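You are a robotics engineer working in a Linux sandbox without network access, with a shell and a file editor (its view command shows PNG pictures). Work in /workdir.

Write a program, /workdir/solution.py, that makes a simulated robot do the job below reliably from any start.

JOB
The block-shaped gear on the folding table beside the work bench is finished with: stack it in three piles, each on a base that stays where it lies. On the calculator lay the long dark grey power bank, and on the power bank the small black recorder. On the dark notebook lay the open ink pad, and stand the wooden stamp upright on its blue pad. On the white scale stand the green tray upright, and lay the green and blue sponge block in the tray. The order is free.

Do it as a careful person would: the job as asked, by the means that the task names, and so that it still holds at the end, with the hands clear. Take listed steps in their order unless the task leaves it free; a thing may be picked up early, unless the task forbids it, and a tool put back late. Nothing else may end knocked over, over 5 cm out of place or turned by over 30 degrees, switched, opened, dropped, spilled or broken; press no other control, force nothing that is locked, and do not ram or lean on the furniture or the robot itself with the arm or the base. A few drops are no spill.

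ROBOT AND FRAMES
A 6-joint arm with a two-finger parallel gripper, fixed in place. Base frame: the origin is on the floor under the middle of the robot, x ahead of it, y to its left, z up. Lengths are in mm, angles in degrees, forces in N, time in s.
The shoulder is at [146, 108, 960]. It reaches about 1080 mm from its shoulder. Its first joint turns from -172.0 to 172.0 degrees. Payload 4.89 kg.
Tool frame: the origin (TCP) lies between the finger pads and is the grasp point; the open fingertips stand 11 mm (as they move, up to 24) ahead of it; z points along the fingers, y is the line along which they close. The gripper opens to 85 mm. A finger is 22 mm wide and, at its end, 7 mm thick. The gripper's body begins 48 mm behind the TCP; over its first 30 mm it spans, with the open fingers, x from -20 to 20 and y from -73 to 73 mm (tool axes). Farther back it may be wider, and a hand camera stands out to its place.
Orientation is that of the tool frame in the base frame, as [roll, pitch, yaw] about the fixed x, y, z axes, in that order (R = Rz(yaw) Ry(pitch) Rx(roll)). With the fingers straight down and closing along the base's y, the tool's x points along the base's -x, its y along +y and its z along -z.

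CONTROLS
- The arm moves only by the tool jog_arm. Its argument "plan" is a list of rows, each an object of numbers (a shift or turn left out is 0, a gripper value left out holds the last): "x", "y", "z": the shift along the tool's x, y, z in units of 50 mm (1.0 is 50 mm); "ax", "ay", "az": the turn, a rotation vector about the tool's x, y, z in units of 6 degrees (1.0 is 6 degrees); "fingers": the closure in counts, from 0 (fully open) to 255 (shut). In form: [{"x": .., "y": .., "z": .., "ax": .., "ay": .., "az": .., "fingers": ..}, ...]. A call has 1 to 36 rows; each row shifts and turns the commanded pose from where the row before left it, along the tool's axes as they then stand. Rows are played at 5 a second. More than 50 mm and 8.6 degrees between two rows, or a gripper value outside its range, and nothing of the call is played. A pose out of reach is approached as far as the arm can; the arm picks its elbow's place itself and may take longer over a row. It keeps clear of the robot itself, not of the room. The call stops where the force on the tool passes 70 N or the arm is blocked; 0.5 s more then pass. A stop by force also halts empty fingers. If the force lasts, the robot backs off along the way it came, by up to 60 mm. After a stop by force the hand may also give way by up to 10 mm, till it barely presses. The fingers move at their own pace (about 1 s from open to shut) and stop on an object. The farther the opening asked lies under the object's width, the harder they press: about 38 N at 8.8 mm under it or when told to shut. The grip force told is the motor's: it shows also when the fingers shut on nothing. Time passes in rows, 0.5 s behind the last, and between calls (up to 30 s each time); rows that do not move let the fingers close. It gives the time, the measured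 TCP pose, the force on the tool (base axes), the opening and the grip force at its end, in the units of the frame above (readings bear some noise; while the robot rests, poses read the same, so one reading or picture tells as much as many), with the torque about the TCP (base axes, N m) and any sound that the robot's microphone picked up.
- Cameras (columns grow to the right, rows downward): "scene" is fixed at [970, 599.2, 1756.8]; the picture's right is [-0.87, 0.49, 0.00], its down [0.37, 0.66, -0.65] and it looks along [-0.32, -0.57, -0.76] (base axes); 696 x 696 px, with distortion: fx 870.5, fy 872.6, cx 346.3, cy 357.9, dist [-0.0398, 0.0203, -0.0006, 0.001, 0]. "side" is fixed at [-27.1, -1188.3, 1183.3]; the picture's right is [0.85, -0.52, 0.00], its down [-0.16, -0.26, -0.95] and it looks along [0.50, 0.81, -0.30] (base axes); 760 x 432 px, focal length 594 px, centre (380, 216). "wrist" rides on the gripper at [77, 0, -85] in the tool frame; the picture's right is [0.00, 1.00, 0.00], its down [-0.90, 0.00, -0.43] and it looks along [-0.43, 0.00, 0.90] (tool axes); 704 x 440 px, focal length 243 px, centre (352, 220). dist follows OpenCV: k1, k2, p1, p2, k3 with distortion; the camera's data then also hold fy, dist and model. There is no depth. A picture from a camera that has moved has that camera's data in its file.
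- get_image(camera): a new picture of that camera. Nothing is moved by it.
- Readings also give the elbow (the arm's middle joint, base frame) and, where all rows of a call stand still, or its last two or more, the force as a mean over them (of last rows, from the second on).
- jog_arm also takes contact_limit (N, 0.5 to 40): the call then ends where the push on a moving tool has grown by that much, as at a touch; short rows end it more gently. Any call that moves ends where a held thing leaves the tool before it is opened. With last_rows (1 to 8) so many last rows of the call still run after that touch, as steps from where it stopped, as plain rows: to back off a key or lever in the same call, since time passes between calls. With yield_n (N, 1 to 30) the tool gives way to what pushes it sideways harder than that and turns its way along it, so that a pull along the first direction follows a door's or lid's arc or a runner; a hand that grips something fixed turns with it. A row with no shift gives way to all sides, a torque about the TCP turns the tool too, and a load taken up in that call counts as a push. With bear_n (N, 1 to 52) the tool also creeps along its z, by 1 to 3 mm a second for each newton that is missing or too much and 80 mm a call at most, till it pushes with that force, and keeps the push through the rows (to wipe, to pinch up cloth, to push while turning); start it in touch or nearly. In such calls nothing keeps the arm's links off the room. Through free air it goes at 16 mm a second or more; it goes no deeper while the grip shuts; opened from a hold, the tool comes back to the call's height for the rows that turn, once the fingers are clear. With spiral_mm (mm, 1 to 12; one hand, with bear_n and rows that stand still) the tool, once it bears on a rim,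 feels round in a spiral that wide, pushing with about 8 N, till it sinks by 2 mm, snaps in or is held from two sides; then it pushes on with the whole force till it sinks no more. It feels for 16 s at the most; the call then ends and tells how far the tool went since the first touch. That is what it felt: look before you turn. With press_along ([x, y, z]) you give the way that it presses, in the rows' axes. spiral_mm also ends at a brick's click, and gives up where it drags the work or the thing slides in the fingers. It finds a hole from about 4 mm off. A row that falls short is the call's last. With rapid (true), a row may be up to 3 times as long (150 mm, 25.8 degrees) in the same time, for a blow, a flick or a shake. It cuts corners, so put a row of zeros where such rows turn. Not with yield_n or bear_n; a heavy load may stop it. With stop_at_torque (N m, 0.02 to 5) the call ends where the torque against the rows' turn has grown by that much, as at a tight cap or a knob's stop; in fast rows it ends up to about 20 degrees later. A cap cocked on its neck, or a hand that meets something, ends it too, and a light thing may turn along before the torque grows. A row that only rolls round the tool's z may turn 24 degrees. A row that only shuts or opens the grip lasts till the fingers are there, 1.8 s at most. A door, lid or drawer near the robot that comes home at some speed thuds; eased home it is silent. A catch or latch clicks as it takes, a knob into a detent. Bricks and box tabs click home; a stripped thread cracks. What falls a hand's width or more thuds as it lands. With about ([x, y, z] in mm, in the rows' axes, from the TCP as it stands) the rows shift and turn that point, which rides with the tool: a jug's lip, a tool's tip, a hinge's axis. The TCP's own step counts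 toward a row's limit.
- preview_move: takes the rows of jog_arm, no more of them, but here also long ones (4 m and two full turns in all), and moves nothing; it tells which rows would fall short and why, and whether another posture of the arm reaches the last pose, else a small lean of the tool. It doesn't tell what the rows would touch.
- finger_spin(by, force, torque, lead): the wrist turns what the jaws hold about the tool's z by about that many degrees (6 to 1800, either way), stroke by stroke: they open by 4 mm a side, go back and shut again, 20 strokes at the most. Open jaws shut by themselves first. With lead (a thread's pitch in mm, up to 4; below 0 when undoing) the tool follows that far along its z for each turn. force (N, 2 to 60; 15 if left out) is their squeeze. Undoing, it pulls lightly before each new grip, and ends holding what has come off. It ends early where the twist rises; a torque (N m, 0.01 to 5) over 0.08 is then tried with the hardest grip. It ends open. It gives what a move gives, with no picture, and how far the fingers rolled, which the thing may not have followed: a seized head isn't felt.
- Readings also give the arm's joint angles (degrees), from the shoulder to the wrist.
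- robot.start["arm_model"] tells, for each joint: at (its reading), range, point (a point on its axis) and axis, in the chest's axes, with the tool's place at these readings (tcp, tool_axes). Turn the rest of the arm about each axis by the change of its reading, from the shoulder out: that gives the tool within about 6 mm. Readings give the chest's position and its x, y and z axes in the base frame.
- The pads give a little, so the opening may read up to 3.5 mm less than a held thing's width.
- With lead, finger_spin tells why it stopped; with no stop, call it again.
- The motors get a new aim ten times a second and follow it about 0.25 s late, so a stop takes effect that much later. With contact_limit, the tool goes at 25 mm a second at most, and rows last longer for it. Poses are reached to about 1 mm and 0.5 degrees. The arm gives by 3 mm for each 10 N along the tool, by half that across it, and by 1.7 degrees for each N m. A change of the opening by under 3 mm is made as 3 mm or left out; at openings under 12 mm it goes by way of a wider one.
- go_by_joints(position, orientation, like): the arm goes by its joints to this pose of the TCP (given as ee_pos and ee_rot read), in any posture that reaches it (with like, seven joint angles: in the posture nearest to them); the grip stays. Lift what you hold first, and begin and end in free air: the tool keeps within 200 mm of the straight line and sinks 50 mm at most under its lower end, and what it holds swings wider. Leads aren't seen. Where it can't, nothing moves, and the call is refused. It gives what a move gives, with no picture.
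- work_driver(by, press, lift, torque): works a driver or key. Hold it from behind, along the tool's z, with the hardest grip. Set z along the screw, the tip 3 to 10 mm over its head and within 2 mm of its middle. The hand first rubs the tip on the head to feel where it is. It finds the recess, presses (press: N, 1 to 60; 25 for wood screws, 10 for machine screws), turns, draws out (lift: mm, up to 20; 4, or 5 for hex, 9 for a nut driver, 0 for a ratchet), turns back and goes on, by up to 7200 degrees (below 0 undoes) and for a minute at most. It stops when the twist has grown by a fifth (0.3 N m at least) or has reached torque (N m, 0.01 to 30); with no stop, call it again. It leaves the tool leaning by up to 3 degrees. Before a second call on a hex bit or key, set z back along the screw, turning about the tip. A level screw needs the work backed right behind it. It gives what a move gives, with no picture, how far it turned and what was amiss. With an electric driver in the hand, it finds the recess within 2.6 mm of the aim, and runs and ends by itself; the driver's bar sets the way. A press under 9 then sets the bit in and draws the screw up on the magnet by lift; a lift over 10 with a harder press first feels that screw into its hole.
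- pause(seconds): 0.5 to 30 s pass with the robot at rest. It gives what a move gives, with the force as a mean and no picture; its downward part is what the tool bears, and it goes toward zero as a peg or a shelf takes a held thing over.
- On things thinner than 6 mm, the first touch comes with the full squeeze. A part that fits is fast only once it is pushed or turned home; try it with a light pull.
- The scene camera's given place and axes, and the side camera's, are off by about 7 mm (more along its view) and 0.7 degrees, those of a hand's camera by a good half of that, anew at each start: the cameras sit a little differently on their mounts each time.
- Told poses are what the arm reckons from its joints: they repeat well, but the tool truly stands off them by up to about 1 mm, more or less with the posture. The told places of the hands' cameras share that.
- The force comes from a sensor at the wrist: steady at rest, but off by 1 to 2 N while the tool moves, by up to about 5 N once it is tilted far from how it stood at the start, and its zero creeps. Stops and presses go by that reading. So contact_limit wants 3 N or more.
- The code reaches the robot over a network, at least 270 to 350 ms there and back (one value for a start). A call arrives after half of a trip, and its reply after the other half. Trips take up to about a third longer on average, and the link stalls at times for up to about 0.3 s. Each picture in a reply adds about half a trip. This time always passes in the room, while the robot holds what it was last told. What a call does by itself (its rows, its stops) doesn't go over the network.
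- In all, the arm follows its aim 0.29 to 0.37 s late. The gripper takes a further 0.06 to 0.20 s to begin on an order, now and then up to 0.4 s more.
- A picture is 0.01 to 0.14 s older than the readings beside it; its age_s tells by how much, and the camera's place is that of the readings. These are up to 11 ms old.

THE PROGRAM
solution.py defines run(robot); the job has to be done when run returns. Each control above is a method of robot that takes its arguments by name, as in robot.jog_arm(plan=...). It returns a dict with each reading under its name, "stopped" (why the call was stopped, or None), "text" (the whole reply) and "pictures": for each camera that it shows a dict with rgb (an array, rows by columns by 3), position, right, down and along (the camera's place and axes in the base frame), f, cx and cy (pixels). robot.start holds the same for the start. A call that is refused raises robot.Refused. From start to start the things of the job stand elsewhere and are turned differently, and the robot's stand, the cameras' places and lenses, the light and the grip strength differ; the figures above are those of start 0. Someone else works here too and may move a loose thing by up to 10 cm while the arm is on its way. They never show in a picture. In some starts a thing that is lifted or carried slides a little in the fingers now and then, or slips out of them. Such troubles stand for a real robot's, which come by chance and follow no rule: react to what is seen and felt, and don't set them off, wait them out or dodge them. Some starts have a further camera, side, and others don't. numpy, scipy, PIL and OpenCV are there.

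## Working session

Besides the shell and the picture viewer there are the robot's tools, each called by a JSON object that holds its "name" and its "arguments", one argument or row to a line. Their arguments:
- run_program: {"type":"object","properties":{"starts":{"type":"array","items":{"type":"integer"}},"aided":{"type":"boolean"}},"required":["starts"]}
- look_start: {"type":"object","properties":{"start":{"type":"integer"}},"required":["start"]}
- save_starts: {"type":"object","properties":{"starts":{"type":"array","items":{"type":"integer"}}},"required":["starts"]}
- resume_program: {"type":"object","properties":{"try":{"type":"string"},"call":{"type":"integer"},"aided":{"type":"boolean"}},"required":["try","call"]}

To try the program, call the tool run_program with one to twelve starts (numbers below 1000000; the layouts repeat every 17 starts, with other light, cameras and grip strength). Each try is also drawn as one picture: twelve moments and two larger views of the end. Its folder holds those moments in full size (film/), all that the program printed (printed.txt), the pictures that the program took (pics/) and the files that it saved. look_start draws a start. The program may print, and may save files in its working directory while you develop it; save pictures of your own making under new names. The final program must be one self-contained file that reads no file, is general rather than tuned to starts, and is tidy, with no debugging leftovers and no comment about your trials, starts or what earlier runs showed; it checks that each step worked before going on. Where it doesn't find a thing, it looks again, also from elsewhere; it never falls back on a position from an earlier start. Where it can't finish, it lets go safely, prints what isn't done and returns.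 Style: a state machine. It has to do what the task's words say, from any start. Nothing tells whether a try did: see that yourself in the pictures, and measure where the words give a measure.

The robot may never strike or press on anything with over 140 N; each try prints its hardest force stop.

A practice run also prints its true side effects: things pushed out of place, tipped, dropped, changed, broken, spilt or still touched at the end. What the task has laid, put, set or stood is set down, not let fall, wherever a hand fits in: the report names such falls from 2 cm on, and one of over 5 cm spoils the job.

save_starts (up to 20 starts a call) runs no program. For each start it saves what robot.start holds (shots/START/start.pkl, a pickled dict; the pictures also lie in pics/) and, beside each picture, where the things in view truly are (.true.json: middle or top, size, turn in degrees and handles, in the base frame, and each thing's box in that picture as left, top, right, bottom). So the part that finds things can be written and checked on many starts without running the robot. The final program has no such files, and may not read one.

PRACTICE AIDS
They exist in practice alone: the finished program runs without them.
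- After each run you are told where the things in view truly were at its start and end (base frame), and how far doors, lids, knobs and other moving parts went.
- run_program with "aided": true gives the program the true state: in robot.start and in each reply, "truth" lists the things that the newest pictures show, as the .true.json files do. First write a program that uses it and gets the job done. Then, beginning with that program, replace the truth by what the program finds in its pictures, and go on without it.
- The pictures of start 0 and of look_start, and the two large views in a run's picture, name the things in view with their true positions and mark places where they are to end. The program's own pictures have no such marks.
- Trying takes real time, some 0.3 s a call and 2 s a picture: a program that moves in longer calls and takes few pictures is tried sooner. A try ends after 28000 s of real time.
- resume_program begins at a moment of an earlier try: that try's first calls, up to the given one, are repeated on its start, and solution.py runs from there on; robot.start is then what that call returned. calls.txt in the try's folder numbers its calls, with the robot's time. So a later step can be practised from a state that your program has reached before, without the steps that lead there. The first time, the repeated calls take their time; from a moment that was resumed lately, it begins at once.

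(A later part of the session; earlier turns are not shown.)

```bash
cd /workdir; cat dev/p6_plan.py dev/p7_machine.py
```

```text
# ---------------------------------------------------------------- planning

BLOCKED = 1e3
ROUTE_CELL = 12.0

# A hold is the tool's pose in the thing's frame; a stance is where the fingers close or open.
Hold = namedtuple("Hold", "grip pose")
Stance = namedtuple("Stance", "tool opening")


def cheapest(options, complete):
    """The best of (cost, option) pairs, once complete has added its (cost, result) to each."""
    best = BLOCKED, None
    for cost, option in sorted(options, key=lambda pair: pair[0]):
        if cost >= best[0]:
            break
        more, result = complete(option)
        if cost + more < best[0]:
            best = cost + more, result
    return best


def holds_of(name):
    """All ways to hold a thing, as (cost, hold) pairs."""
    def both_ways(values):
        return sorted({sign * value for value in values for sign in (1, -1)})

    for grip in GRIPS[name]:
        for yaw, lean, slide, back, flip in product(
                grip.yaws, both_ways(grip.leans), both_ways(grip.slides), grip.backs, (0, 180)):
            ahead = grip.depth - tip_reach(grip.width) - back
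            pose = (rigid(turn=yaw * UP) @ rigid((slide, grip.out, grip.height), (grip.slant, 0, 0))
                    @ DOWN @ rigid(turn=(0, lean, 0)) @ rigid((0, 0, ahead), flip * UP))
            yield 0.5 * abs(slide) + 2 * back, Hold(grip, pose)


def way_out(tool):
    """The most upward direction in which the pads slide off what is between them."""
    return unit(UP - tool[2, 1] * tool[:3, 1])


class Planner:
    """Chooses holds, viewpoints and routes that keep clear of the things and of the fan."""

    def __init__(self, arm, room):
        self.arm, self.room = arm, room

    def strain(self, tools):
        """The cost of these tool poses for the arm's reach, its joints and the fan's head."""
        posture = self.arm.posture(tools)
        cost = (30 * ramp(posture.reach, 760, 810) ** 2 + 12 * ramp(abs(posture.roll), 80, 160)
                + 30 * length(tools[..., :3, 2] + UP))
        low = posture.wrist[..., 2].min(-1) < self.room.table.top + 100
        blocked = (posture.reach > 810) | (abs(posture.roll) > 160) | (posture.bend > 0.95) | low
        head = self.room.fan_head()
        if head is not None:
            gap = np.minimum(length(posture.wrist - head).min(-1) - 45,
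                             length(apply(tools, HAND_HULL) - head).min(-1)) - FAN_HEAD_RADIUS
            cost += 40 * ramp(gap, 50, 0) ** 2
            blocked |= gap < 0
        return cost + BLOCKED * blocked

    def effort(self, start, goals):
        """The cost of rolling the tool from one pose to others and of coming down to them."""
        roll = abs(self.arm.posture(goals).roll - self.arm.posture(start).roll)
        return 0.03 * roll + np.maximum(self.strain(goals), self.strain(shifted(goals, 70 * UP)))

    def stance(self, tool, grip, terrains):
        """The best opening with which to close or open at this pose: (cost, stance)."""
        def crowding(opening):
            points = apply(tool, hand_points(opening, 12))
            return sum(cost for cost, terrain in terrains if terrain.gap(points) < 2)

        aside = self.room.table.margin(self.arm.posture(tool).wrist[1]) < -100
        if aside or abs(tool[2, 1]) > 0.7:
            return BLOCKED, None
        closed = crowding(grip.width)
        return cheapest([(4 * rank, opening) for rank, opening in enumerate(grip.openings)],
                        lambda opening: (max(closed, crowding(opening)), Stance(tool, opening)))

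    def surroundings(self, *without):
        """The terrain at three margins, each with the cost of touching it."""
        terrain = self.room.terrain(*without)
        return [(BLOCKED, terrain), (25, terrain.widened(2)), (8, terrain.widened(6))]

    def seats(self, step):
        """Poses for the thing on its base where nothing lies, as (cost, pose) pairs."""
        thing, base = self.room.things_of(step)
        terrain = self.room.terrain(thing, base, *self.room.riders(thing))
        points, goals = cloud(thing.parts, 8), []
        for yaw, offset in product(range(0, 360, 15), step.offsets):
            on_seat = rigid((*offset, 0), yaw * UP)
            pose, spare = base.pose @ step.seat @ on_seat, slack(step, on_seat)
            if spare > 5 and terrain.gap(apply(pose, points)) > -4:
                askew = 15 * abs(np.sin(np.radians(2 * yaw)))
                goals.append((askew + 0.6 * length(offset) + max(0, 18 - spare), pose))
        return goals

    def free_places(self, thing):
        """Poses for the thing on the bare table near where it is, as (cost, pose) pairs."""
        table, terrain = self.room.table, self.room.terrain(thing, *self.room.riders(thing))
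        spots = table.grid(25.0).reshape(-1, 2)
        spots = spots[np.argsort(length(spots - thing.middle[:2]))[:500]]
        rests = [(0, (0, 0, 0))] + [(150, turn) for turn in HALFWAY_UP.get(thing.name, [])]
        spaces = [(0, terrain.widened(36)), (30, terrain.widened(10))]
        points, goals = cloud(thing.parts, 12), []
        for (awkward, turn), (tight, space), yaw in product(rests, spaces, range(0, 360, 20)):
            lying = rigid(turn=yaw * UP) @ rigid(turn=turn)
            body = apply(lying, points)
            covered = spots[:, None] + body[:, :2]
            free = (space.under(covered).max(1) <= table.top) & (table.margin(covered).min(1) > 20)
            goals += [(awkward + tight + 0.1 * length(spot - thing.middle[:2]),
                       shifted(lying, (*spot, table.top - body[:, 2].min())))
                      for spot in spots[free][:24:4]]
        return goals

    def putting(self, hold, start, goals, terrains):
        """The best of the goals for a thing held so: (cost, stance)."""
        if not goals:
            return BLOCKED, None
        tools = np.array([pose for _, pose in goals]) @ hold.pose
        costs = [cost for cost, _ in goals] + self.effort(start, tools)
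        return cheapest(zip(costs, tools), lambda tool: self.stance(tool, hold.grip, terrains))

    def taking(self, thing, goals, failed):
        """The best hold that also serves for one of the goals, with its stance, or None."""
        terrains = self.surroundings(thing)
        cleared = self.surroundings(thing, *self.room.riders(thing))
        costs, holds = zip(*holds_of(thing.name))
        tools = thing.pose @ np.array([hold.pose for hold in holds])
        costs = costs + self.effort(self.arm.tool, tools)
        for tool in failed:
            costs += 20 * (length(tools[:, :3] - tool[:3]).max(-1) < 6)

        def complete(hold):
            cost, stance = self.stance(thing.pose @ hold.pose, hold.grip, terrains)
            if stance is not None:
                cost += self.putting(hold, stance.tool, goals, cleared)[0]
            return cost, (hold, stance)

        return cheapest(zip(costs, holds), complete)[1]

    def viewpoint(self, thing, distance, earlier):
        """A tool pose that shows the thing from that far, and from another side than before."""
        target, side = thing.middle, UP
        if earlier and toppled(thing.pose):
            axis = thing.pose[:3, 2]
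            side = unit(UP - 3 * axis * np.sign(axis @ (earlier[-1] - target)))
        ahead = CAMERA_ON_TOOL + distance * unit(np.array([-0.2, 0, 1]))
        tools = np.array([rigid(target, yaw * UP) @ DOWN @ rigid(turn=lean) @ rigid(-ahead)
                          for yaw in range(0, 360, 15)
                          for lean in product((0, -15, 15), (0, -15, 15, 30), [0])])
        eyes = apply(tools, [CAMERA_ON_TOOL])[:, 0]
        costs = self.effort(self.arm.tool, tools) + 60 * (1 - unit(eyes - target) @ side)
        for eye in earlier:
            costs += 40 * ramp(length(eyes - eye), 130, 30)
        return tools[costs.argmin()]

    def stations(self, height):
        """Tool poses along the table's near edge, from which all of it is seen."""
        table = self.room.table
        short, long = np.argsort(table.half)
        inward = table.pose[:3, short] * np.sign(table.pose[:3, short] @ place_of(table.pose))
        middle = place_of(table.pose) + (120 - table.half[short]) * inward + height * UP
        yaw = np.degrees(np.arctan2(inward[1], inward[0]))
        tools = tool_poses([[*middle + along * table.pose[:3, long], yaw, 0, 0]
                            for along in np.linspace(-1, 1, 4) * (table.half[long] - 180)])
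        return list(tools[self.strain(tools) < 30])

    def raised(self, coordinates, terrain):
        """The coordinates at a safe height: high for the empty hand, low for a load."""
        tools, top = tool_poses(coordinates), self.room.table.top
        hand = apply(tools, hand_points(round(self.arm.opening), 18))
        tips = hand[..., 2].min(-1)
        if self.room.held:
            load = apply(tools, self.load())
            bottom, gap = load[..., 2].min(-1), terrain.gap(load)
            clear_if_dropped = np.maximum(load[..., 2].max(-1) - tips + 4, 20) - gap
            rise = np.max([8 - terrain.gap(hand), 13 - gap,
                           np.minimum(clear_if_dropped, top + 44 - bottom)], 0)
        else:
            rise = np.max([25 - terrain.gap(hand), top + 95 - tips, 0 * tips], 0)
        return coordinates + np.eye(6)[2] * rise[..., None]

    def load(self):
        """Points throughout the held thing, in the tool frame."""
        thing = self.room.held[0]
        return apply(inverse(self.arm.tool) @ thing.pose, cloud(thing.parts, 14))

    def route(self, goal):
        """Tool poses at a safe height, from above where the tool is to above the goal."""
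        terrain = self.room.terrain().widened(12)
        ends = np.array([self.arm.coordinates(self.arm.tool), self.arm.coordinates(goal)])
        around = grid(ends[:, :2].min(0) - 200, ends[:, :2].max(0) + 200, ROUTE_CELL).reshape(-1, 2)
        behind, ahead = (length(around - end[:2])[:, None] + 1e-6 for end in ends)
        between = (ahead * ends[0] + behind * ends[1]) / (behind + ahead)
        spots = np.vstack([ends, np.c_[around, between[:, 2:]]])
        tools = tool_poses(self.raised(spots, terrain))
        costs = 1 + 0.3 * self.strain(tools)
        if self.room.held:
            costs += self.hazard(apply(tools, self.load()), terrain)
        way = spots[cheapest_way(spots[:, :2], costs)]
        way[1:-1] = (way[:-2] + 2 * way[1:-1] + way[2:]) / 4
        steps = np.diff(way, axis=0)
        times, ticks = evenly(np.maximum(length(steps[:, :2]) / 10, length(steps[:, 3:]) / 4))
        way = self.raised(interp1d(times, way, axis=0)(ticks), terrain)
        way[:, 2] = maximum_filter1d(way[:, 2], 3)
        return list(tool_poses(way))

    def hazard(self, points, terrain):
        """The cost of a load brushing past things here, or slipping out and landing badly."""
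        beneath, table = terrain.under(points), self.room.table
        cost = (0.3 * beneath.std(-1) + 12 * ramp(points[..., 2].min(-1) - table.top, 44, 70)
                + 40 * ramp(table.margin(points.mean(-2)), 55, -15) ** 2
                + sum(3 * ramp(terrain.widened(more).gap(points), 8, 0) for more in (8, 16)))
        for thing in self.room.others(*self.room.held):
            if thing.name in BUTTONS:
                button = apply(thing.pose, BUTTONS[thing.name])
                cost += 4 * (length(points[..., :2] - button[:2]).min(-1) < 20)
        return cost


def cheapest_way(spots, costs):
    """The indices of the cheapest chain of neighbouring spots, from the first to the second."""
    here, there = KDTree(spots).query_pairs(2.3 * ROUTE_CELL, output_type="ndarray").T
    weights = (length(spots[here] - spots[there]) + 1) * (costs[here] + costs[there])
    links = coo_matrix((weights, (here, there)), (len(spots),) * 2)
    _, onward = dijkstra(links, directed=False, indices=1, return_predecessors=True)
    way = [0]
    while way[-1] != 1:
        way.append(onward[way[-1]])
    return way


# ---------------------------------------------------------------- the state machine

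TABLE_TOP = 700.0
SURVEY_HEIGHTS = (300, 220, 260)
TRAVEL_STEP, CARRY_STEP, LIFT_STEP, REACH_STEP, TOUCH_STEP = 45, 24, 10, 3.5, 1.8
MAX_ATTEMPTS, MAX_SEARCHES, MAX_STATES = 10, 3, 600


class State(Enum):
    SURVEY = auto()
    CHOOSE = auto()
    LOCATE = auto()
    APPROACH = auto()
    REACH = auto()
    GRIP = auto()
    CARRY = auto()
    SET_DOWN = auto()
    RELEASE = auto()
    INSPECT = auto()
    FINISHED = auto()


class Job:
    """Each state is a method of the same name that returns the next state."""

    def __init__(self, robot):
        self.arm, pictures = Arm(robot), robot.start["pictures"]
        self.start_views = [View(pictures["scene"]), View(pictures["wrist"], tool=self.arm.tool)]
        self.room = Room(Table(self.start_views, TABLE_TOP))
        self.room.find(self.room.things["fan"], self.start_views, near=False)
        self.planner = Planner(self.arm, self.room)
        self.mount, self.surveys, self.inspected = None, 0, False
        self.attempts, self.searches = Counter(), Counter()
        self.thing = self.step = self.hold = self.stance = None
        self.failed, self.in_hand = [], []

    # ------------------------------------------------------------ helpers

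    def move(self, *poses, step, **options):
        """Moves the arm, and with it what it holds."""
        arrived = self.arm.move(*poses, step=step, **options)
        for thing, in_hand in zip(self.room.held, self.in_hand):
            thing.pose = self.arm.tool @ in_hand
        return arrived

    def travel(self, goal):
        """Takes the empty hand up, over the things and down to the goal."""
        path = self.planner.route(goal)
        if path[0][2, 3] > self.arm.tool[2, 3] + 10:
            self.move(path[0], step=CARRY_STEP)
        return self.move(*path, step=TRAVEL_STEP)

    def look(self, focus=None):
        view = View(self.arm.picture(), self.mount, self.arm.tool, self.arm.opening)
        self.room.update(view, focus)
        return view

    def clear_of_thing(self, tool):
        """This pose drawn back till the fingertips are above the thing."""
        tips = apply(tool, corners_of(pad_shapes(self.stance.opening)))[:, 2].min()
        rise = max(self.thing.corners[:, 2].max() + 15 - tips, 0)
        return shifted(tool, way_out(tool) * rise / way_out(tool)[2])

    def goals(self):
        """Where the thing may go: onto its base or, without a step, onto the bare table."""
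        return self.planner.seats(self.step) if self.step else self.planner.free_places(self.thing)

    def plan(self):
        return self.planner.taking(self.thing, self.goals(), self.failed)

    def hindrance(self):
        """The loose thing but for which the step could be planned, else the step's own thing."""
        for step in STEPS:
            other = self.room.things[step.thing]
            if other not in self.room.things_of(self.step) and not self.room.is_done(step):
                pose, other.pose = other.pose, None
                plan = self.plan()
                other.pose = pose
                if plan:
                    return other
        return self.thing

    def begin(self, step):
        """Takes on the step, or first the clearing away of what lies in its way."""
        thing, base = self.room.things_of(step)
        earlier = STEPS[:STEPS.index(step)]
        along = [other.thing for other in earlier if other.base == step.thing]
        in_way = [rider for rider in self.room.riders(thing) + self.room.riders(base)
                  if rider is not thing and rider.name in GRIPS and rider.name not in along]
        self.thing, self.step = thing, step
        if in_way:
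            self.thing, self.step = max(in_way, key=lambda rider: rider.middle[2]), None
        self.attempts[step.thing] += 1
        self.inspected = False

    # ------------------------------------------------------------ states

    def survey(self):
        """Looks at the whole table from along its near edge and seeks all that is missing."""
        height, tools, pictures = SURVEY_HEIGHTS[self.surveys % len(SURVEY_HEIGHTS)], [], []
        self.surveys += 1
        self.arm.set_opening(FULL_OPENING)
        for _ in range(7):
            ahead = [station for station in self.planner.stations(height)
                     if all(length(place_of(station - tool)) > 130 for tool in tools)]
            if not ahead:
                break
            self.travel(min(ahead, key=lambda station: station[1, 3]))
            tools.append(self.arm.tool)
            pictures.append(self.arm.picture())
            mount = measure_mount(pictures, tools[0]) if self.surveys == 1 else self.mount
            views = [View(picture, mount, tool) for picture, tool in zip(pictures, tools)]
            self.mount = mount
            if self.surveys == 1:
                self.room.table = Table(self.start_views + views, TABLE_TOP)
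        if self.surveys == 1:
            self.room.table = Table(views, TABLE_TOP)
        for thing in self.room.things.values():
            if thing.missing or self.surveys == 1:
                self.room.find(thing, views, near=False)
        return State.CHOOSE

    def choose(self):
        """Picks the first step that isn't done, once all before it has been seen to be."""
        for thing in self.room.things.values():
            if thing.missing and self.searches[thing.name] < MAX_SEARCHES:
                self.thing = thing
                return State.LOCATE
        undone = []
        for step in STEPS:
            thing, base = self.room.things_of(step)
            if not (thing.missing or base.missing):
                for sought in (base, thing):
                    if sought.seen_from > CLOSE_LOOK:
                        self.thing = sought
                        return State.LOCATE
                if self.room.is_done(step):
                    continue
                ready = step.base not in undone and tilt_of(base.pose) < 8
                if ready and self.attempts[step.thing] < MAX_ATTEMPTS:
                    self.begin(step)
                    return State.APPROACH
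            undone.append(step.thing)
        return State.FINISHED if self.inspected else State.INSPECT

    def locate(self):
        """Looks at a thing from near by, and from more sides if it isn't where it was."""
        thing, views = self.thing, []
        for distance in (240, 270, 220):
            eyes = [view.eye for view in views]
            self.travel(self.planner.viewpoint(thing, distance, eyes))
            self.arm.set_opening(FULL_OPENING)
            views.append(self.look(thing))
            if len(views) == 1 and not thing.missing:
                break
            sure = self.room.find(thing, views, near=True) > CERTAIN
            if sure and len(views) > 1 and not toppled(thing.pose):
                break
        if thing.missing:
            self.searches[thing.name] += 1
            return State.SURVEY
        return State.CHOOSE

    def approach(self):
        """Brings the open fingers above the thing and aims them by a picture from there."""
        for looks in range(4):
            plan = self.plan()
            if plan is None and self.step:
                self.thing, self.step = self.hindrance(), None
                return State.APPROACH
            if plan is None:
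                self.thing.missing = True
                break
            self.hold, self.stance = plan
            above = self.clear_of_thing(self.stance.tool)
            miss = inverse(self.arm.tool) @ above
            if looks and length(place_of(miss)) < 18 and length(turn_of(miss)) < 18:
                self.arm.set_opening(self.stance.opening)
                return State.REACH if self.move(above, step=LIFT_STEP) else State.CHOOSE
            if not (self.travel(above) and self.move(above, step=CARRY_STEP / 2, contact_limit=8)):
                self.thing.missing = True
                break
            self.look(self.thing)
            if self.thing.missing:
                break
        return State.CHOOSE

    def reach(self):
        """Lowers the fingers round the thing and makes sure that it is still there."""
        self.move(self.stance.tool, step=REACH_STEP, contact_limit=6)
        if length(place_of(self.arm.tool - self.stance.tool)) < 4.5:
            self.look(self.thing)
            miss = inverse(self.arm.tool) @ self.thing.pose @ self.hold.pose
            if not self.thing.missing and length(place_of(miss)) < 7:
                return State.GRIP
        self.failed.append(self.stance.tool)
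        return State.RELEASE

    def grip(self):
        """Closes the fingers and checks by their opening what they hold."""
        grip, thing = self.hold.grip, self.thing
        self.arm.set_opening(grip.squeeze)
        if not self.arm.holding or self.arm.opening > grip.width + 5.5:
            self.failed.append(self.stance.tool)
            return State.RELEASE
        self.room.held = [thing] + self.room.riders(thing)
        self.in_hand = [inverse(thing.pose @ self.hold.pose) @ held.pose for held in self.room.held]
        self.failed = []
        return State.CARRY

    def carry(self):
        """Carries the thing low to above its goal, with a look at the base on the way."""
        for leg in range(5):
            terrains = self.planner.surroundings()
            _, stance = self.planner.putting(self.hold, self.arm.tool, self.goals(), terrains)
            if stance is None or self.step and self.room.things_of(self.step)[1].missing:
                if self.step is None:
                    break
                self.step = None
                continue
            self.stance = stance
            miss = inverse(self.arm.tool) @ stance.tool
            if leg and length(place_of(self.arm.tool - stance.tool)[:2]) < 2.5:
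                if length(turn_of(miss)) < 3:
                    break
            path = self.planner.route(stance.tool)
            if leg == 0:
                self.move(path[0], step=LIFT_STEP)
            if self.arm.holding:
                self.move(*(path[:-12] if len(path) > 24 else path), step=CARRY_STEP)
            if not self.arm.holding:
                return State.RELEASE
            self.look()
        return State.SET_DOWN

    def set_down(self):
        """Lowers the thing till it is felt to stand."""
        depth = self.thing.corners[:, 2].min() - self.room.table.top + 5
        self.move(shifted(self.arm.tool, -depth * UP), step=TOUCH_STEP, contact_limit=4)
        return State.RELEASE

    def release(self):
        """Opens the fingers and draws them away; what may have moved has to be seen again."""
        lost = not (self.room.held and self.arm.holding)
        self.arm.set_opening(self.stance.opening)
        for other in self.room.others():
            if lost and length(other.middle - self.thing.middle) < 150:
                other.seen_from = np.inf
        while self.room.held:
            thing = self.room.held[0]
            thing.pose = self.room.terrain().settle(thing.parts, thing.pose)
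            thing.seen_from = np.inf
            self.room.held.remove(thing)
        self.thing.missing = lost or self.step is None
        self.move(self.clear_of_thing(self.arm.tool), step=LIFT_STEP)
        return State.CHOOSE

    def inspect(self):
        """Has everything that was stacked looked at once more."""
        for step in STEPS:
            self.room.things[step.thing].seen_from = np.inf
        self.inspected = True
        return State.CHOOSE

    def finish(self):
        """Lets go of anything still held and takes the hand well clear."""
        if self.room.held:
            self.set_down()
            self.release()
        for station in self.planner.stations(SURVEY_HEIGHTS[0])[-2:-1]:
            self.travel(station)


def run(robot):
    job, state = Job(robot), State.SURVEY
    for _ in range(MAX_STATES):
        state = getattr(job, state.name.lower())()
        if state is State.FINISHED:
            break
    job.finish()
    undone = [step for step in STEPS if not job.room.is_done(step)]
    for step in undone:
        print(f"Not done: the {step.thing} is not in its place on the {step.base}.")
    if not undone:
        print("All three piles are stacked.")
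```

```bash
cd /workdir; cat dev/ev2.sh; ls dev; cat runs/018_start52/out.txt | tail -60
```

```text
#!/bin/bash
# compact story of the troubles in runs
for r in "$@"; do echo "== $r"; python3 - $r <<'P'
import re,sys
st='';last={}
for l in open(f'/workdir/{sys.argv[1]}/out.txt'):
    s=' '.join(l.split())
    if re.match(r'^[A-Z]',l): st=' '.join(s.split(' cpu')[0].split()[:2])
    if 'picture' in s: p=s.split()[-1]
    m=re.search(r'F \[(.*?)\]',s); F=max(abs(float(x)) for x in m[1].split(',')) if m else 0
    if 'left the' in s: print(f'[{st}] slip',re.search(r'\[.*?\]',s)[0])
    elif 'DROP' in s or 'Error' in s or 'Trace' in s: print(f'[{st}]',s)
    elif 'MISSING' in s and 'find' in s: print(f'[{st}] p{p}',s[:110])
    elif 'CHANGE' in s and not st.startswith('LOCATE'): print(f'[{st}]',s.replace('.0',''))
    elif s.startswith('find') and 'True' in s and ' 1 0.' not in s: print(f'  p{p}',s.replace('.0,',',').replace('truetilt','tt')[5:])
    elif 'stopped' in s and not st.startswith('SET_DOWN'): print(f'[{st}] STOP',s[:100],s.split('stopped')[1][:50])
    elif F>2.5 and st.split()[0] in('LOCATE','APPROACH','SURVEY','INSPECT') or F>12: print(f'[{st}] FORCE',s[:110])
    elif s.startswith('APPROACH') and 'None' in s: print(s)
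    elif s.startswith('SURVEY') and 'None None' not in s: print(s)
    elif s.startswith('taking') and s.endswith('None'): print(s)
P
done
aided1.py
aided2.py
base.py
best_mounts.pkl
build.sh
cals.py
col.py
drop.py
ds.py
ed.py
ev.sh
ev2.sh
fing.py
fing2.py
hooks.py
lg.sh
lv.py
lv2.py
m.py
mkresume.py
p1_geometry.py
p2_shapes.py
p3_vision.py
p4_world.py
p5_arm.py
p6_plan.py
p7_machine.py
rect.py
resume.py
selfcal.py
sol.py
t_case.py
t_cls.py
t_dims.py
t_false.py
t_fit.py
t_over.py
t_plan.py
t_replay.py
t_route.py
t_routes.py
t_score.py
t_search.py
t_side.py
t_stamp.py
t_stats.py
t_survey.py
t_table.py
t_worst.py
tv.py
         ink pad 0.66/0.81 0.70/0.82  at [917.0, 141.0, 712.0] tilt 0 err [1.4, 2.0, -0.5] yaw -0.5 truetilt 0 from 196
         scale 0.71/0.87 0.82/0.87  at [750.0, 171.0, 700.0] tilt 0 err [-0.1, 1.1, -0.0] from 179
         notebook 0.60/0.82 0.73/0.82  at [928.0, 123.0, 700.0] tilt 0 err [-4.4, 1.0, -0.0] yaw -0.2 truetilt 0 from 221
APPROACH sponge tray cpu 32
       taking sponge ([-0.0, -0.0, 32.9], [747.9, 191.6, 763.6, 0.9, 0.2, -11.8], 77)
    #133 jog 3   [747.9, 191.0, 818.4] [180.0, 12.1, -178.8] F [-0.7, -0.7, -0.2] w 85.1 0.1 t 294.6  
    #134 jog 2 {'contact_limit': 8}  [748.1, 191.7, 801.7] [179.9, 11.6, -179.3] F [-0.4, -1.2, -0.5] w 85.1 0.0 t 296.4  
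    #135 picture 39
       * sponge 0.25/1.00 0.43/1.00 MISSING at [755.0, 192.0, 731.0] tilt 12 err [1.4, 2.7, 8.6] yaw nan truetilt None from 222
         tray 0.70/0.91 0.74/0.91  at [750.0, 191.0, 718.0] tilt 0 err [-0.3, 0.8, 0.5] yaw -0.6 truetilt 0 from 157
         scale 0.66/0.68 0.76/0.67  at [750.0, 171.0, 700.0] tilt 0 err [-0.1, 1.1, -0.0] from 179
LOCATE sponge tray cpu 34
    #136 jog 1   [747.8, 191.8, 825.0] [179.9, 11.6, -179.3] F [-0.7, -0.5, -0.6] w 85.1 0.0 t 300.2  
    #137 jog 3   [781.6, 192.5, 897.0] [-179.8, 0.1, 179.8] F [0.1, -0.9, -0.6] w 85.1 0.0 t 302.0  
    #138 picture 40
         tray 0.76/1.00 0.79/1.00  at [750.0, 191.0, 718.0] tilt 0 err [-0.3, 0.8, 0.5] yaw -0.6 truetilt 0 from 157
         ink pad 0.64/0.82 0.67/0.82  at [917.0, 141.0, 712.0] tilt 0 err [1.4, 2.0, -0.5] yaw -0.5 truetilt 0 from 196
         scale 0.73/1.00 0.82/1.00  at [750.0, 171.0, 700.0] tilt 0 err [-0.1, 1.1, -0.0] from 179
         notebook 0.69/0.79 0.78/0.80  at [928.0, 123.0, 700.0] tilt 0 err [-4.4, 1.0, -0.0] yaw -0.2 truetilt 0 from 221
       find sponge True 1 0.64  at [750.0, 192.0, 722.0] tilt 0 err [-0.3, 2.6, -0.5] yaw nan truetilt None
    #139 jog 14   [796.7, 167.1, 911.1] [-165.0, 0.2, 90.0] F [0.6, -0.6, 0.0] w 85.1 0.1 t 307.3  
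    #140 picture 41
       * sponge 0.55/1.00 0.56/1.00  at [752.0, 191.0, 722.0] tilt 0 err [2.0, 1.9, -0.5] yaw nan truetilt None from 262
         stamp 0.55/1.00 0.79/1.00  at [923.0, 178.0, 726.0] tilt 0 err [2.6, 2.0, -1.0] yaw -0.9 truetilt 0 from 234
         tray 0.57/1.00 0.78/1.00  at [750.0, 191.0, 718.0] tilt 0 err [-0.3, 0.8, 0.5] yaw -0.6 truetilt 0 from 157
         ink pad 0.58/0.89 0.65/0.90  at [917.0, 141.0, 712.0] tilt 0 err [1.4, 2.0, -0.5] yaw -0.5 truetilt 0 from 196
         scale 0.65/1.00 0.82/0.88  at [750.0, 171.0, 700.0] tilt 0 err [-0.1, 1.1, -0.0] from 179
         notebook 0.68/0.91 0.84/0.91  at [928.0, 123.0, 700.0] tilt 0 err [-4.4, 1.0, -0.0] yaw -0.2 truetilt 0 from 221
       find sponge True 2 0.63  at [750.0, 191.0, 722.0] tilt 0 err [-0.3, 2.2, -0.5] yaw nan truetilt None
INSPECT sponge tray cpu 36
LOCATE power bank tray cpu 36
    #141 jog 9   [714.9, -65.0, 881.6] [-179.7, -0.4, 30.2] F [0.0, -0.4, -0.5] w 85.1 0.0 t 311.9  
    #142 picture 42
       * power bank 0.71/0.81   at [741.0, -52.0, 716.0] tilt 3 err [1.7, -0.5, -0.3] yaw -0.7 truetilt 3 from 235
         recorder 0.58/1.00 0.69/1.00  at [742.0, -63.0, 743.0] tilt 3 err [2.3, -0.4, 0.1] yaw -0.8 truetilt 3 from 208
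LOCATE tray tray cpu 36
    #143 jog 11   [757.5, 162.1, 883.7] [-179.6, 0.4, 105.0] F [-0.3, -1.2, -0.6] w 85.1 0.0 t 316.2  
    #144 picture 43
       * tray 0.80/1.00   at [752.0, 191.0, 718.0] tilt 0 err [2.2, 0.6, 0.5] yaw -0.1 truetilt 0 from 231
         sponge 0.54/1.00 0.64/1.00  at [752.0, 191.0, 722.0] tilt 0 err [1.9, 2.1, -0.5] yaw nan truetilt None from 229
         ink pad 0.62/0.82 0.66/0.82  at [919.0, 140.0, 712.0] tilt 0 err [3.4, 1.0, -0.5] yaw -0.3 truetilt 0 from 317
         scale 0.61/0.99 0.82/0.99  at [750.0, 171.0, 700.0] tilt 0 err [-0.1, 1.1, -0.0] from 179
         notebook 0.73/0.80 0.82/0.80  at [928.0, 123.0, 700.0] tilt 0 err [-4.4, 1.0, -0.0] yaw -0.2 truetilt 0 from 221
LOCATE stamp tray cpu 37
    #145 jog 4   [892.6, 138.7, 905.8] [165.0, -0.1, 105.0] F [-0.8, -0.6, -0.6] w 85.1 0.0 t 319.1  
    #146 picture 44
       * stamp 0.77/1.00   at [923.0, 178.0, 726.0] tilt 0 err [3.0, 1.8, -1.0] yaw 0.7 truetilt 0 from 233
         sponge 0.49/1.00 0.49/1.00  at [752.0, 191.0, 722.0] tilt 0 err [1.9, 2.1, -0.5] yaw nan truetilt None from 229
         tray 0.50/0.62 0.71/0.62  at [752.0, 191.0, 718.0] tilt 0 err [2.2, 0.6, 0.5] yaw -0.1 truetilt 0 from 231
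         ink pad 0.62/1.00 0.69/1.00  at [918.0, 142.0, 712.0] tilt 0 err [2.0, 2.8, -0.5] yaw -0.6 truetilt 0 from 276
         scale 0.33/0.62 0.76/0.51  at [753.0, 174.0, 700.0] tilt 0 err [3.0, 3.6, -0.0] from 290
         notebook 0.74/1.00 0.83/1.00  at [928.0, 123.0, 700.0] tilt 0 err [-4.4, 1.0, -0.0] yaw -0.2 truetilt 0 from 221
    #147 jog 12   [635.1, -117.2, 998.9] [179.9, 0.4, -174.6] F [-0.2, -0.7, -0.6] w 85.1 0.0 t 323.7  
END {'power bank': 1, 'recorder': 1, 'sponge': 2, 'ink pad': 1, 'stamp': 1, 'tray': 1} {} [147, 44] cpu 37
   power bank True slack 13.7 tilt 0.3 dz 0.1 at [741.0, -52.0, 716.0] tilt 3 err [1.7, -0.5, -0.3] yaw -0.7 truetilt 3
   recorder True slack 12.0 tilt 0.3 dz -0.1 at [742.0, -63.0, 743.0] tilt 3 err [2.3, -0.4, 0.1] yaw -0.8 truetilt 3
   sponge True slack 5.7 tilt 0.0 dz 0.0 at [752.0, 191.0, 722.0] tilt 0 err [1.9, 2.1, -0.5] yaw nan truetilt None
   ink pad True slack 18.4 tilt 0.0 dz 0.0 at [918.0, 142.0, 712.0] tilt 0 err [2.0, 2.8, -0.5] yaw -0.6 truetilt 0
   stamp True slack 15.9 tilt 0.0 dz 0.0 at [923.0, 178.0, 726.0] tilt 0 err [3.0, 1.8, -1.0] yaw 0.7 truetilt 0
   tray True slack 13.8 tilt 0.0 dz 0.0 at [752.0, 191.0, 718.0] tilt 0 err [2.2, 0.6, 0.5] yaw -0.1 truetilt 0
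```

```bash
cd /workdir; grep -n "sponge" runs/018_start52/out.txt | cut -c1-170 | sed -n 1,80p
```

```text
19:       find sponge False 4 0.66  at [588.0, -236.0, 700.0] tilt 0 err [-0.5, 4.7, -0.5] yaw nan truetilt None
64:         sponge 0.10/0.48 0.75/0.45  at [587.0, -241.0, 700.0] tilt 0 err [-1.7, 0.5, -0.5] yaw nan truetilt None from 138
98:         sponge 0.51/0.64 0.74/0.69  at [587.0, -241.0, 700.0] tilt 0 err [-1.7, 0.5, -0.5] yaw nan truetilt None from 138
103:         sponge 0.40/1.00 0.66/1.00  at [593.0, -240.0, 700.0] tilt 0 err [3.7, 0.8, -0.5] yaw nan truetilt None from 282
105:APPROACH sponge tray cpu 19
106:       taking sponge ([0.0, 3.3, 32.4], [589.5, -241.0, 732.4, 13.6, 3.5, -14.6], 77)
110:       * sponge 0.73/1.00   at [589.0, -241.0, 700.0] tilt 0 err [0.0, 0.2, -0.5] yaw nan truetilt None from 138
111:       taking sponge ([0.0, 3.3, 32.4], [585.8, -241.6, 732.4, 13.9, 3.6, -14.6], 77)
114:REACH sponge tray cpu 20
117:       * sponge 0.60/0.89 0.60/0.89  at [589.0, -241.0, 700.0] tilt 0 err [0.4, 0.1, -0.5] yaw nan truetilt None from 122
118:GRIP sponge tray cpu 20
120:CARRY sponge tray cpu 20
124:      held sponge at [752.0, -250.0, 750.0] tilt 0 err [-0.3, 0.5, 4.7] yaw nan truetilt None
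126:SET_DOWN sponge tray cpu 20
128:RELEASE sponge tray cpu 20
131:LOCATE sponge tray cpu 20
135:    CHANGE sponge [752.0, -251.0, 761.0] -> [751.0, -251.0, 720.0] None
137:       * sponge 0.50/1.00 0.57/1.00  at [753.0, -249.0, 704.0] tilt 0 err [2.3, 1.7, -0.5] yaw nan truetilt None from 233
236:         sponge 0.41/0.90 0.44/0.88  at [758.0, -249.0, 704.0] tilt 0 err [7.4, 2.5, -0.5] yaw nan truetilt None from 181
251:      held sponge at [665.0, 122.0, 747.0] tilt 0 err [6.8, 1.9, -0.8] yaw nan truetilt None
255:      held sponge at [759.0, 190.0, 749.0] tilt 0 err [7.3, 2.0, -1.6] yaw nan truetilt None
260:      held sponge at [757.0, 191.0, 748.0] tilt 0 err [6.9, 2.5, -0.9] yaw nan truetilt None
272:    CHANGE sponge [750.0, 189.0, 764.0] -> [750.0, 189.0, 738.0] None
275:         sponge 0.37/1.00 0.51/1.00  at [755.0, 192.0, 731.0] tilt 12 err [1.4, 2.7, 8.6] yaw nan truetilt None from 222
279:APPROACH sponge tray cpu 32
280:       taking sponge ([-0.0, -0.0, 32.9], [747.9, 191.6, 763.6, 0.9, 0.2, -11.8], 77)
284:       * sponge 0.25/1.00 0.43/1.00 MISSING at [755.0, 192.0, 731.0] tilt 12 err [1.4, 2.7, 8.6] yaw nan truetilt None from 222
287:LOCATE sponge tray cpu 34
295:       find sponge True 1 0.64  at [750.0, 192.0, 722.0] tilt 0 err [-0.3, 2.6, -0.5] yaw nan truetilt None
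298:       * sponge 0.55/1.00 0.56/1.00  at [752.0, 191.0, 722.0] tilt 0 err [2.0, 1.9, -0.5] yaw nan truetilt None from 262
304:       find sponge True 2 0.63  at [750.0, 191.0, 722.0] tilt 0 err [-0.3, 2.2, -0.5] yaw nan truetilt None
305:INSPECT sponge tray cpu 36
315:         sponge 0.54/1.00 0.64/1.00  at [752.0, 191.0, 722.0] tilt 0 err [1.9, 2.1, -0.5] yaw nan truetilt None from 229
323:         sponge 0.49/1.00 0.49/1.00  at [752.0, 191.0, 722.0] tilt 0 err [1.9, 2.1, -0.5] yaw nan truetilt None from 229
329:END {'power bank': 1, 'recorder': 1, 'sponge': 2, 'ink pad': 1, 'stamp': 1, 'tray': 1} {} [147, 44] cpu 37
332:   sponge True slack 5.7 tilt 0.0 dz 0.0 at [752.0, 191.0, 722.0] tilt 0 err [1.9, 2.1, -0.5] yaw nan truetilt None
```

```bash
cd /workdir; cat dev/drop.py; cat dev/hooks.py; cat dev/ed.py; cat /tmp/dropcfg.py 2>/dev/null; sed -n 228,280p runs/018_start52/out.txt | cut -c1-170
```

```text
# practice only: lets go of things in mid-carry
import random as _random
_DROPS=dict(_DROPS_)
_rng=_random.Random()
_jog=_Robot.jog_arm; _state=[None,None]
_wrap(Job,'carry',lambda *a:_state.__setitem__(0,None),lambda j:_state.__setitem__(0,_rng.uniform(*_DROPS[j.thing.name].pop()) if _DROPS.get(j.thing.name) and j.step else None) or _state.__setitem__(1,j.arm.tool[:2,3].copy()))
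def _dropjog(s,plan,**k):
    if _state[0] is None or k or 'fingers' in plan[0]: return _jog(s,plan,**k)
    j=_J[0]; T=j.arm.tool; goal=j.stance.tool[:2,3]; whole=length(goal-_state[1])
    for i,row in enumerate(plan):
        T=T@rigid([50*row[a] for a in 'xyz'],[6*row[a] for a in('ax','ay','az')])
        if length(T[:2,3]-goal)<(1-_state[0])*whole:
            w=j.hold.grip.width+(22 if j.thing.name=='sponge' else 6); c=max(0,round(255*(1-w/85.1)))
            plan=[dict(r) for r in plan[:i+3]]; plan[max(i-1,0)]['fingers']=c; _p('    DROP',j.thing.name,round(_state[0],2)); _state[0]=None
            r=dict(_jog(s,plan)); 
            if r['grasp_force']>1.5: r=dict(_jog(s,[{'fingers':c}]))
            r['stopped']='the held thing left the tool'; return r
    return _jog(s,plan,**k)
_Robot.jog_arm=_dropjog


# ---------------------------------------------------------------- practice logging
import time as _time, json as _json, pickle as _pickle, traceback as _tb
_f=open('out.txt','w'); _T={}; _J=[]; _N=[0,0]; _log=open('log.jsonl','w')
_NAMES={'calculator':'calculator','notebook':'notebook','power bank':'power bank','recorder':'small recorder','ink pad':'ink pad','stamp':'rubber stamp','tray':'green parts tray','sponge':'sponge','scale':'kitchen scale pan_top'}
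def _p(*a): _f.write(' '.join(str(x) for x in a)+'\n'); _f.flush()
def _r(v,n=1): return np.round(np.asarray(v,float),n).tolist()
def _err(th):
    t=_T.get(_NAMES.get(th.name))
    if th.pose is None: return 'nopose'
    s=f'at {_r(th.pose[:3,3],0)} tilt {tilt_of(th.pose):.0f}'
    if t is None: return s
    c=corners_of(th.parts); c=apply(th.pose,(c.min(0)+c.max(0))/2)
    if th.name=='scale': return s+f" err {_r(apply(th.pose,(0,18,18))-t['top'])}"
    if th.name=='notebook': c=apply(th.pose,(0,0,6))
    y=np.degrees(np.arctan2(th.pose[1,0],th.pose[0,0]))-t.get('yaw',np.nan)
    return s+f" err {_r(c-t['centre'])} yaw {(y+90)%180-90:.1f} truetilt {t.get('tilt')}"
class _Robot:
    def __init__(s,r): s.r=r; s.start=r.start; s.Refused=r.Refused; s.last=r.start
    def jog_arm(s,plan,**k):
        r=s.last=s.r.jog_arm(plan=plan,**k); _N[0]+=1
        _p(f"    #{_N[0]} jog {len(plan)}",k or '',plan[0].get('fingers',''),r['ee_pos'],r['ee_rot'],'F',r['ft_force'],'w',r['width'],r['grasp_force'],'t',r['t'],r['stopped'] or '',r.get('sound','')); return r
    def get_image(s,camera):
        r=s.r.get_image(camera=camera); _N[0]+=1; _N[1]+=1
        for t in r.get('truth',[]):
            k=t['name']+('_top' if 'top' in t else '')
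            if k in _T and 'centre' in t and k in _NAMES.values() and length(np.subtract(t['centre'],_T[k]['centre']))>4 and k not in [_NAMES[h.name] for h in _J[0].room.held]: _p('    CHANGE',k,_T[k]['centre'],'->',t['centre'],t.get('tilt'))
            _T[k]=t
        _p(f"    #{_N[0]} picture {_N[1]}")
        j=_J[0]
        for h in j.room.held: _p('      held',h.name,_err(h))
        _log.write(_json.dumps(dict(tag='x',cam=camera,truth=r.get('truth',[]),pos=s.last['ee_pos'],rot=s.last['ee_rot'],width=s.last['width'],t=s.last['t'],call=_N[0],held=[h.name for h in j.room.held],mount=None if j.mount is None else j.mount.tolist(),table=[j.room.table.pose.tolist(),j.room.table.half.tolist()],belief={n:[t.pose.tolist(),bool(t.missing),min(t.seen_from,9999)] for n,t in j.room.things.items() if t.pose is not None}))+'\n'); _log.flush()
        return r
def _wrap(cls,name,after,before=None):
    old=getattr(cls,name)
    def new(*a,**k):
        if before: before(*a,**k)
        r=old(*a,**k); after(r,*a,**k); return r
    setattr(cls,name,new)
_S={}
_wrap(Room,'judge',lambda r,s,th,*a:_S.setdefault(th.name,[]).append(f'{r.support:.2f}/{r.share:.2f}'))
def _upd(r,s,view,focus=None):
    for n,v in _S.items():
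        t=s.things[n]
        if len(v)>1 or t is focus: _p('      ','*' if t is focus else ' ',n,v[0],max(v[1:] or ['']),'MISSING' if t.missing else '',_err(t),f'from {t.seen_from:.0f}')
_wrap(Room,'update',_upd,lambda *a,**k:_S.clear())
_wrap(Room,'find',lambda r,s,th,views,near:_p('       find',th.name,near,len(views),f'{r:.2f}','MISSING' if th.missing else '',_err(th)))
_wrap(Planner,'taking',lambda r,s,th,*a:_p('       taking',th.name,r and (_r(r[0].pose[:3,3]),_r(s.arm.coordinates(r[1].tool)),r[1].opening)))
for _s in State:
    if _s is not State.FINISHED: _wrap(Job,_s.name.lower(),lambda *a:0,lambda j,_s=_s:_p(_s.name,j.thing and j.thing.name,j.step and j.step.base,f'cpu {_time.process_time():.0f}') if _s is not State.CHOOSE else 0)
_wrap(Job,'__init__',lambda r,j,*a:_J.append(j))
_run=run
def run(robot):
    try: _run(_Robot(robot))
    except Exception: _p(_tb.format_exc()); raise
    j=_J[0]; _p('END',dict(j.attempts),dict(j.searches),_N,f'cpu {_time.process_time():.0f}'); print('END',dict(j.attempts),dict(j.searches),_N)
    for st in STEPS:
        a,b=j.room.things_of(st)
        if a.pose is not None and b.pose is not None: o=inverse(b.pose@st.seat)@a.pose; _p('  ',st.thing,j.room.is_done(st),f'slack {slack(st,o):.1f} tilt {tilt_of(o):.1f} dz {o[2,3]:.1f}',_err(a))
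def sub(p,a,b):
    import glob
    p=glob.glob(f'/workdir/dev/{p}*.py')[0]; s=open(p).read(); assert s.count(a)==1,(p,a,s.count(a)); open(p,'w').write(s.replace(a,b))
def cut(p,a,b,new):
    import glob
    p=glob.glob(f'/workdir/dev/{p}*.py')[0]; s=open(p).read(); i=s.index(a); j=s.index(b,i) if b else len(s); open(p,'w').write(s[:i]+new+s[j:])
_DROPS_={'power bank':[(0.6,0.97)],'recorder':[(0.8,0.97)],'sponge':[(0.6,0.97)],'ink pad':[(0.6,0.97)],'tray':[(0.7,0.97),(0.1,0.7)]}
         scale 0.53/0.54 0.76/0.51  at [753.0, 171.0, 700.0] tilt 0 err [3.3, 0.6, -0.0] from 296
         notebook 0.74/1.00 0.82/1.00  at [928.0, 123.0, 700.0] tilt 0 err [-4.4, 1.0, -0.0] yaw -0.2 truetilt 0 from 221
APPROACH tray scale cpu 28
       taking tray ([-68.4, 0.0, 37.4], [753.1, -317.3, 737.4, -0.5, 10.0, -0.1], 26)
    #111 jog 13   [753.3, -324.5, 816.0] [170.0, -0.1, 179.6] F [0.4, 0.0, -1.9] w 84.8 0.1 t 248.1  
    #112 jog 4 {'contact_limit': 8}  [753.3, -324.9, 777.3] [170.1, -0.1, 179.5] F [0.3, -0.5, 0.2] w 84.8 0.1 t 250.7  
    #113 picture 33
       * tray 0.72/0.91   at [751.0, -250.0, 700.0] tilt 0 err [0.4, 0.3, 0.5] yaw -0.5 truetilt 0 from 179
         sponge 0.41/0.90 0.44/0.88  at [758.0, -249.0, 704.0] tilt 0 err [7.4, 2.5, -0.5] yaw nan truetilt None from 181
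       taking tray ([-68.4, 0.0, 37.4], [750.8, -318.0, 737.4, -0.5, 10.0, -0.1], 26)
    #114 jog 1  177 [752.9, -324.7, 777.2] [170.1, -0.1, 179.5] F [0.6, -0.3, -0.7] w 25.6 0.1 t 253.7  
    #115 jog 1   [750.7, -325.4, 777.3] [170.1, 0.0, 179.5] F [0.8, -1.2, 0.2] w 25.6 0.0 t 255.0  
REACH tray scale cpu 29
    #116 jog 12 {'contact_limit': 6}  [751.2, -318.3, 736.9] [170.1, -0.1, 179.5] F [0.7, -0.6, -0.8] w 25.6 0.0 t 258.6  
    #117 picture 34
       * tray 0.62/0.84 0.62/0.84  at [752.0, -250.0, 700.0] tilt 0 err [0.5, -0.2, 0.5] yaw -0.4 truetilt 0 from 148
GRIP tray scale cpu 29
    #118 jog 1  255 [751.1, -318.3, 736.9] [170.2, 0.4, 179.5] F [0.8, -0.8, -0.4] w 2.9 19.9 t 261.3  
CARRY tray scale cpu 29
    #119 jog 3   [751.1, -318.2, 763.3] [169.8, 0.1, 179.5] F [1.0, -0.5, -1.2] w 2.9 19.8 t 263.7  
    #120 jog 22   [657.3, 51.9, 780.1] [170.0, 0.1, 179.5] F [0.7, -0.6, -1.2] w 2.9 19.9 t 270.1  
    #121 picture 35
      held tray at [658.0, 120.0, 743.0] tilt 0 err [-0.1, -0.7, -0.8] yaw -0.5 truetilt 0
      held sponge at [665.0, 122.0, 747.0] tilt 0 err [6.8, 1.9, -0.8] yaw nan truetilt None
    #122 jog 6   [752.4, 119.9, 782.4] [170.1, 0.1, -180.0] F [0.3, -1.4, -1.2] w 2.9 19.7 t 273.5  
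    #123 picture 36
      held tray at [752.0, 188.0, 745.0] tilt 0 err [0.4, -0.8, -0.6] yaw -0.0 truetilt 0
      held sponge at [759.0, 190.0, 749.0] tilt 0 err [7.3, 2.0, -1.6] yaw nan truetilt None
         scale 0.27/0.60 0.65/0.62  at [750.0, 171.0, 700.0] tilt 0 err [-0.1, 1.1, -0.0] from 179
    #124 jog 1   [750.0, 121.4, 781.1] [170.1, 0.1, -180.0] F [0.1, -0.7, -0.5] w 2.9 20.0 t 275.8  
    #125 picture 37
      held tray at [750.0, 190.0, 744.0] tilt 0 err [0.0, -0.3, -0.9] yaw -0.0 truetilt 0
      held sponge at [757.0, 191.0, 748.0] tilt 0 err [6.9, 2.5, -0.9] yaw nan truetilt None
         scale 0.67/0.61 0.67/0.61  at [750.0, 171.0, 700.0] tilt 0 err [-0.1, 1.1, -0.0] from 179
SET_DOWN tray scale cpu 31
    #126 jog 27 {'contact_limit': 4}  [750.5, 120.8, 754.9] [170.1, 0.2, -180.0] F [0.3, -0.6, 0.1] w 2.9 19.7 t 281.1 stopped in row 17: the force on the tool changed by
RELEASE tray scale cpu 31
    #127 jog 1  177 [750.5, 120.8, 754.9] [170.1, 0.2, -180.0] F [0.0, -1.0, -0.1] w 25.9 0.2 t 282.9  
    #128 jog 5   [750.5, 114.2, 794.5] [170.1, 0.2, -180.0] F [0.1, -0.3, -0.8] w 25.9 0.1 t 286.1  
LOCATE tray scale cpu 31
    #129 jog 2   [750.1, 114.4, 822.5] [170.1, 0.2, -180.0] F [0.5, -0.1, -1.8] w 25.9 0.0 t 287.7  
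    #130 jog 3   [779.7, 197.0, 885.8] [179.8, -0.3, -165.1] F [-0.1, -1.1, 0.1] w 25.9 0.0 t 289.4  
    #131 jog 1  0 [779.8, 196.8, 885.8] [179.7, -0.3, -165.1] F [0.1, -1.4, -0.2] w 85.1 0.1 t 291.7  
    CHANGE green parts tray [750.0, 190.0, 762.0] -> [750.0, 190.0, 735.0] 0
    CHANGE sponge [750.0, 189.0, 764.0] -> [750.0, 189.0, 738.0] None
    #132 picture 38
       * tray 0.76/0.87   at [750.0, 192.0, 718.0] tilt 0 err [-0.3, 1.7, 0.5] yaw -0.1 truetilt 0 from 233
         sponge 0.37/1.00 0.51/1.00  at [755.0, 192.0, 731.0] tilt 12 err [1.4, 2.7, 8.6] yaw nan truetilt None from 222
         ink pad 0.66/0.81 0.70/0.82  at [917.0, 141.0, 712.0] tilt 0 err [1.4, 2.0, -0.5] yaw -0.5 truetilt 0 from 196
         scale 0.71/0.87 0.82/0.87  at [750.0, 171.0, 700.0] tilt 0 err [-0.1, 1.1, -0.0] from 179
         notebook 0.60/0.82 0.73/0.82  at [928.0, 123.0, 700.0] tilt 0 err [-4.4, 1.0, -0.0] yaw -0.2 truetilt 0 from 221
APPROACH sponge tray cpu 32
       taking sponge ([-0.0, -0.0, 32.9], [747.9, 191.6, 763.6, 0.9, 0.2, -11.8], 77)
```

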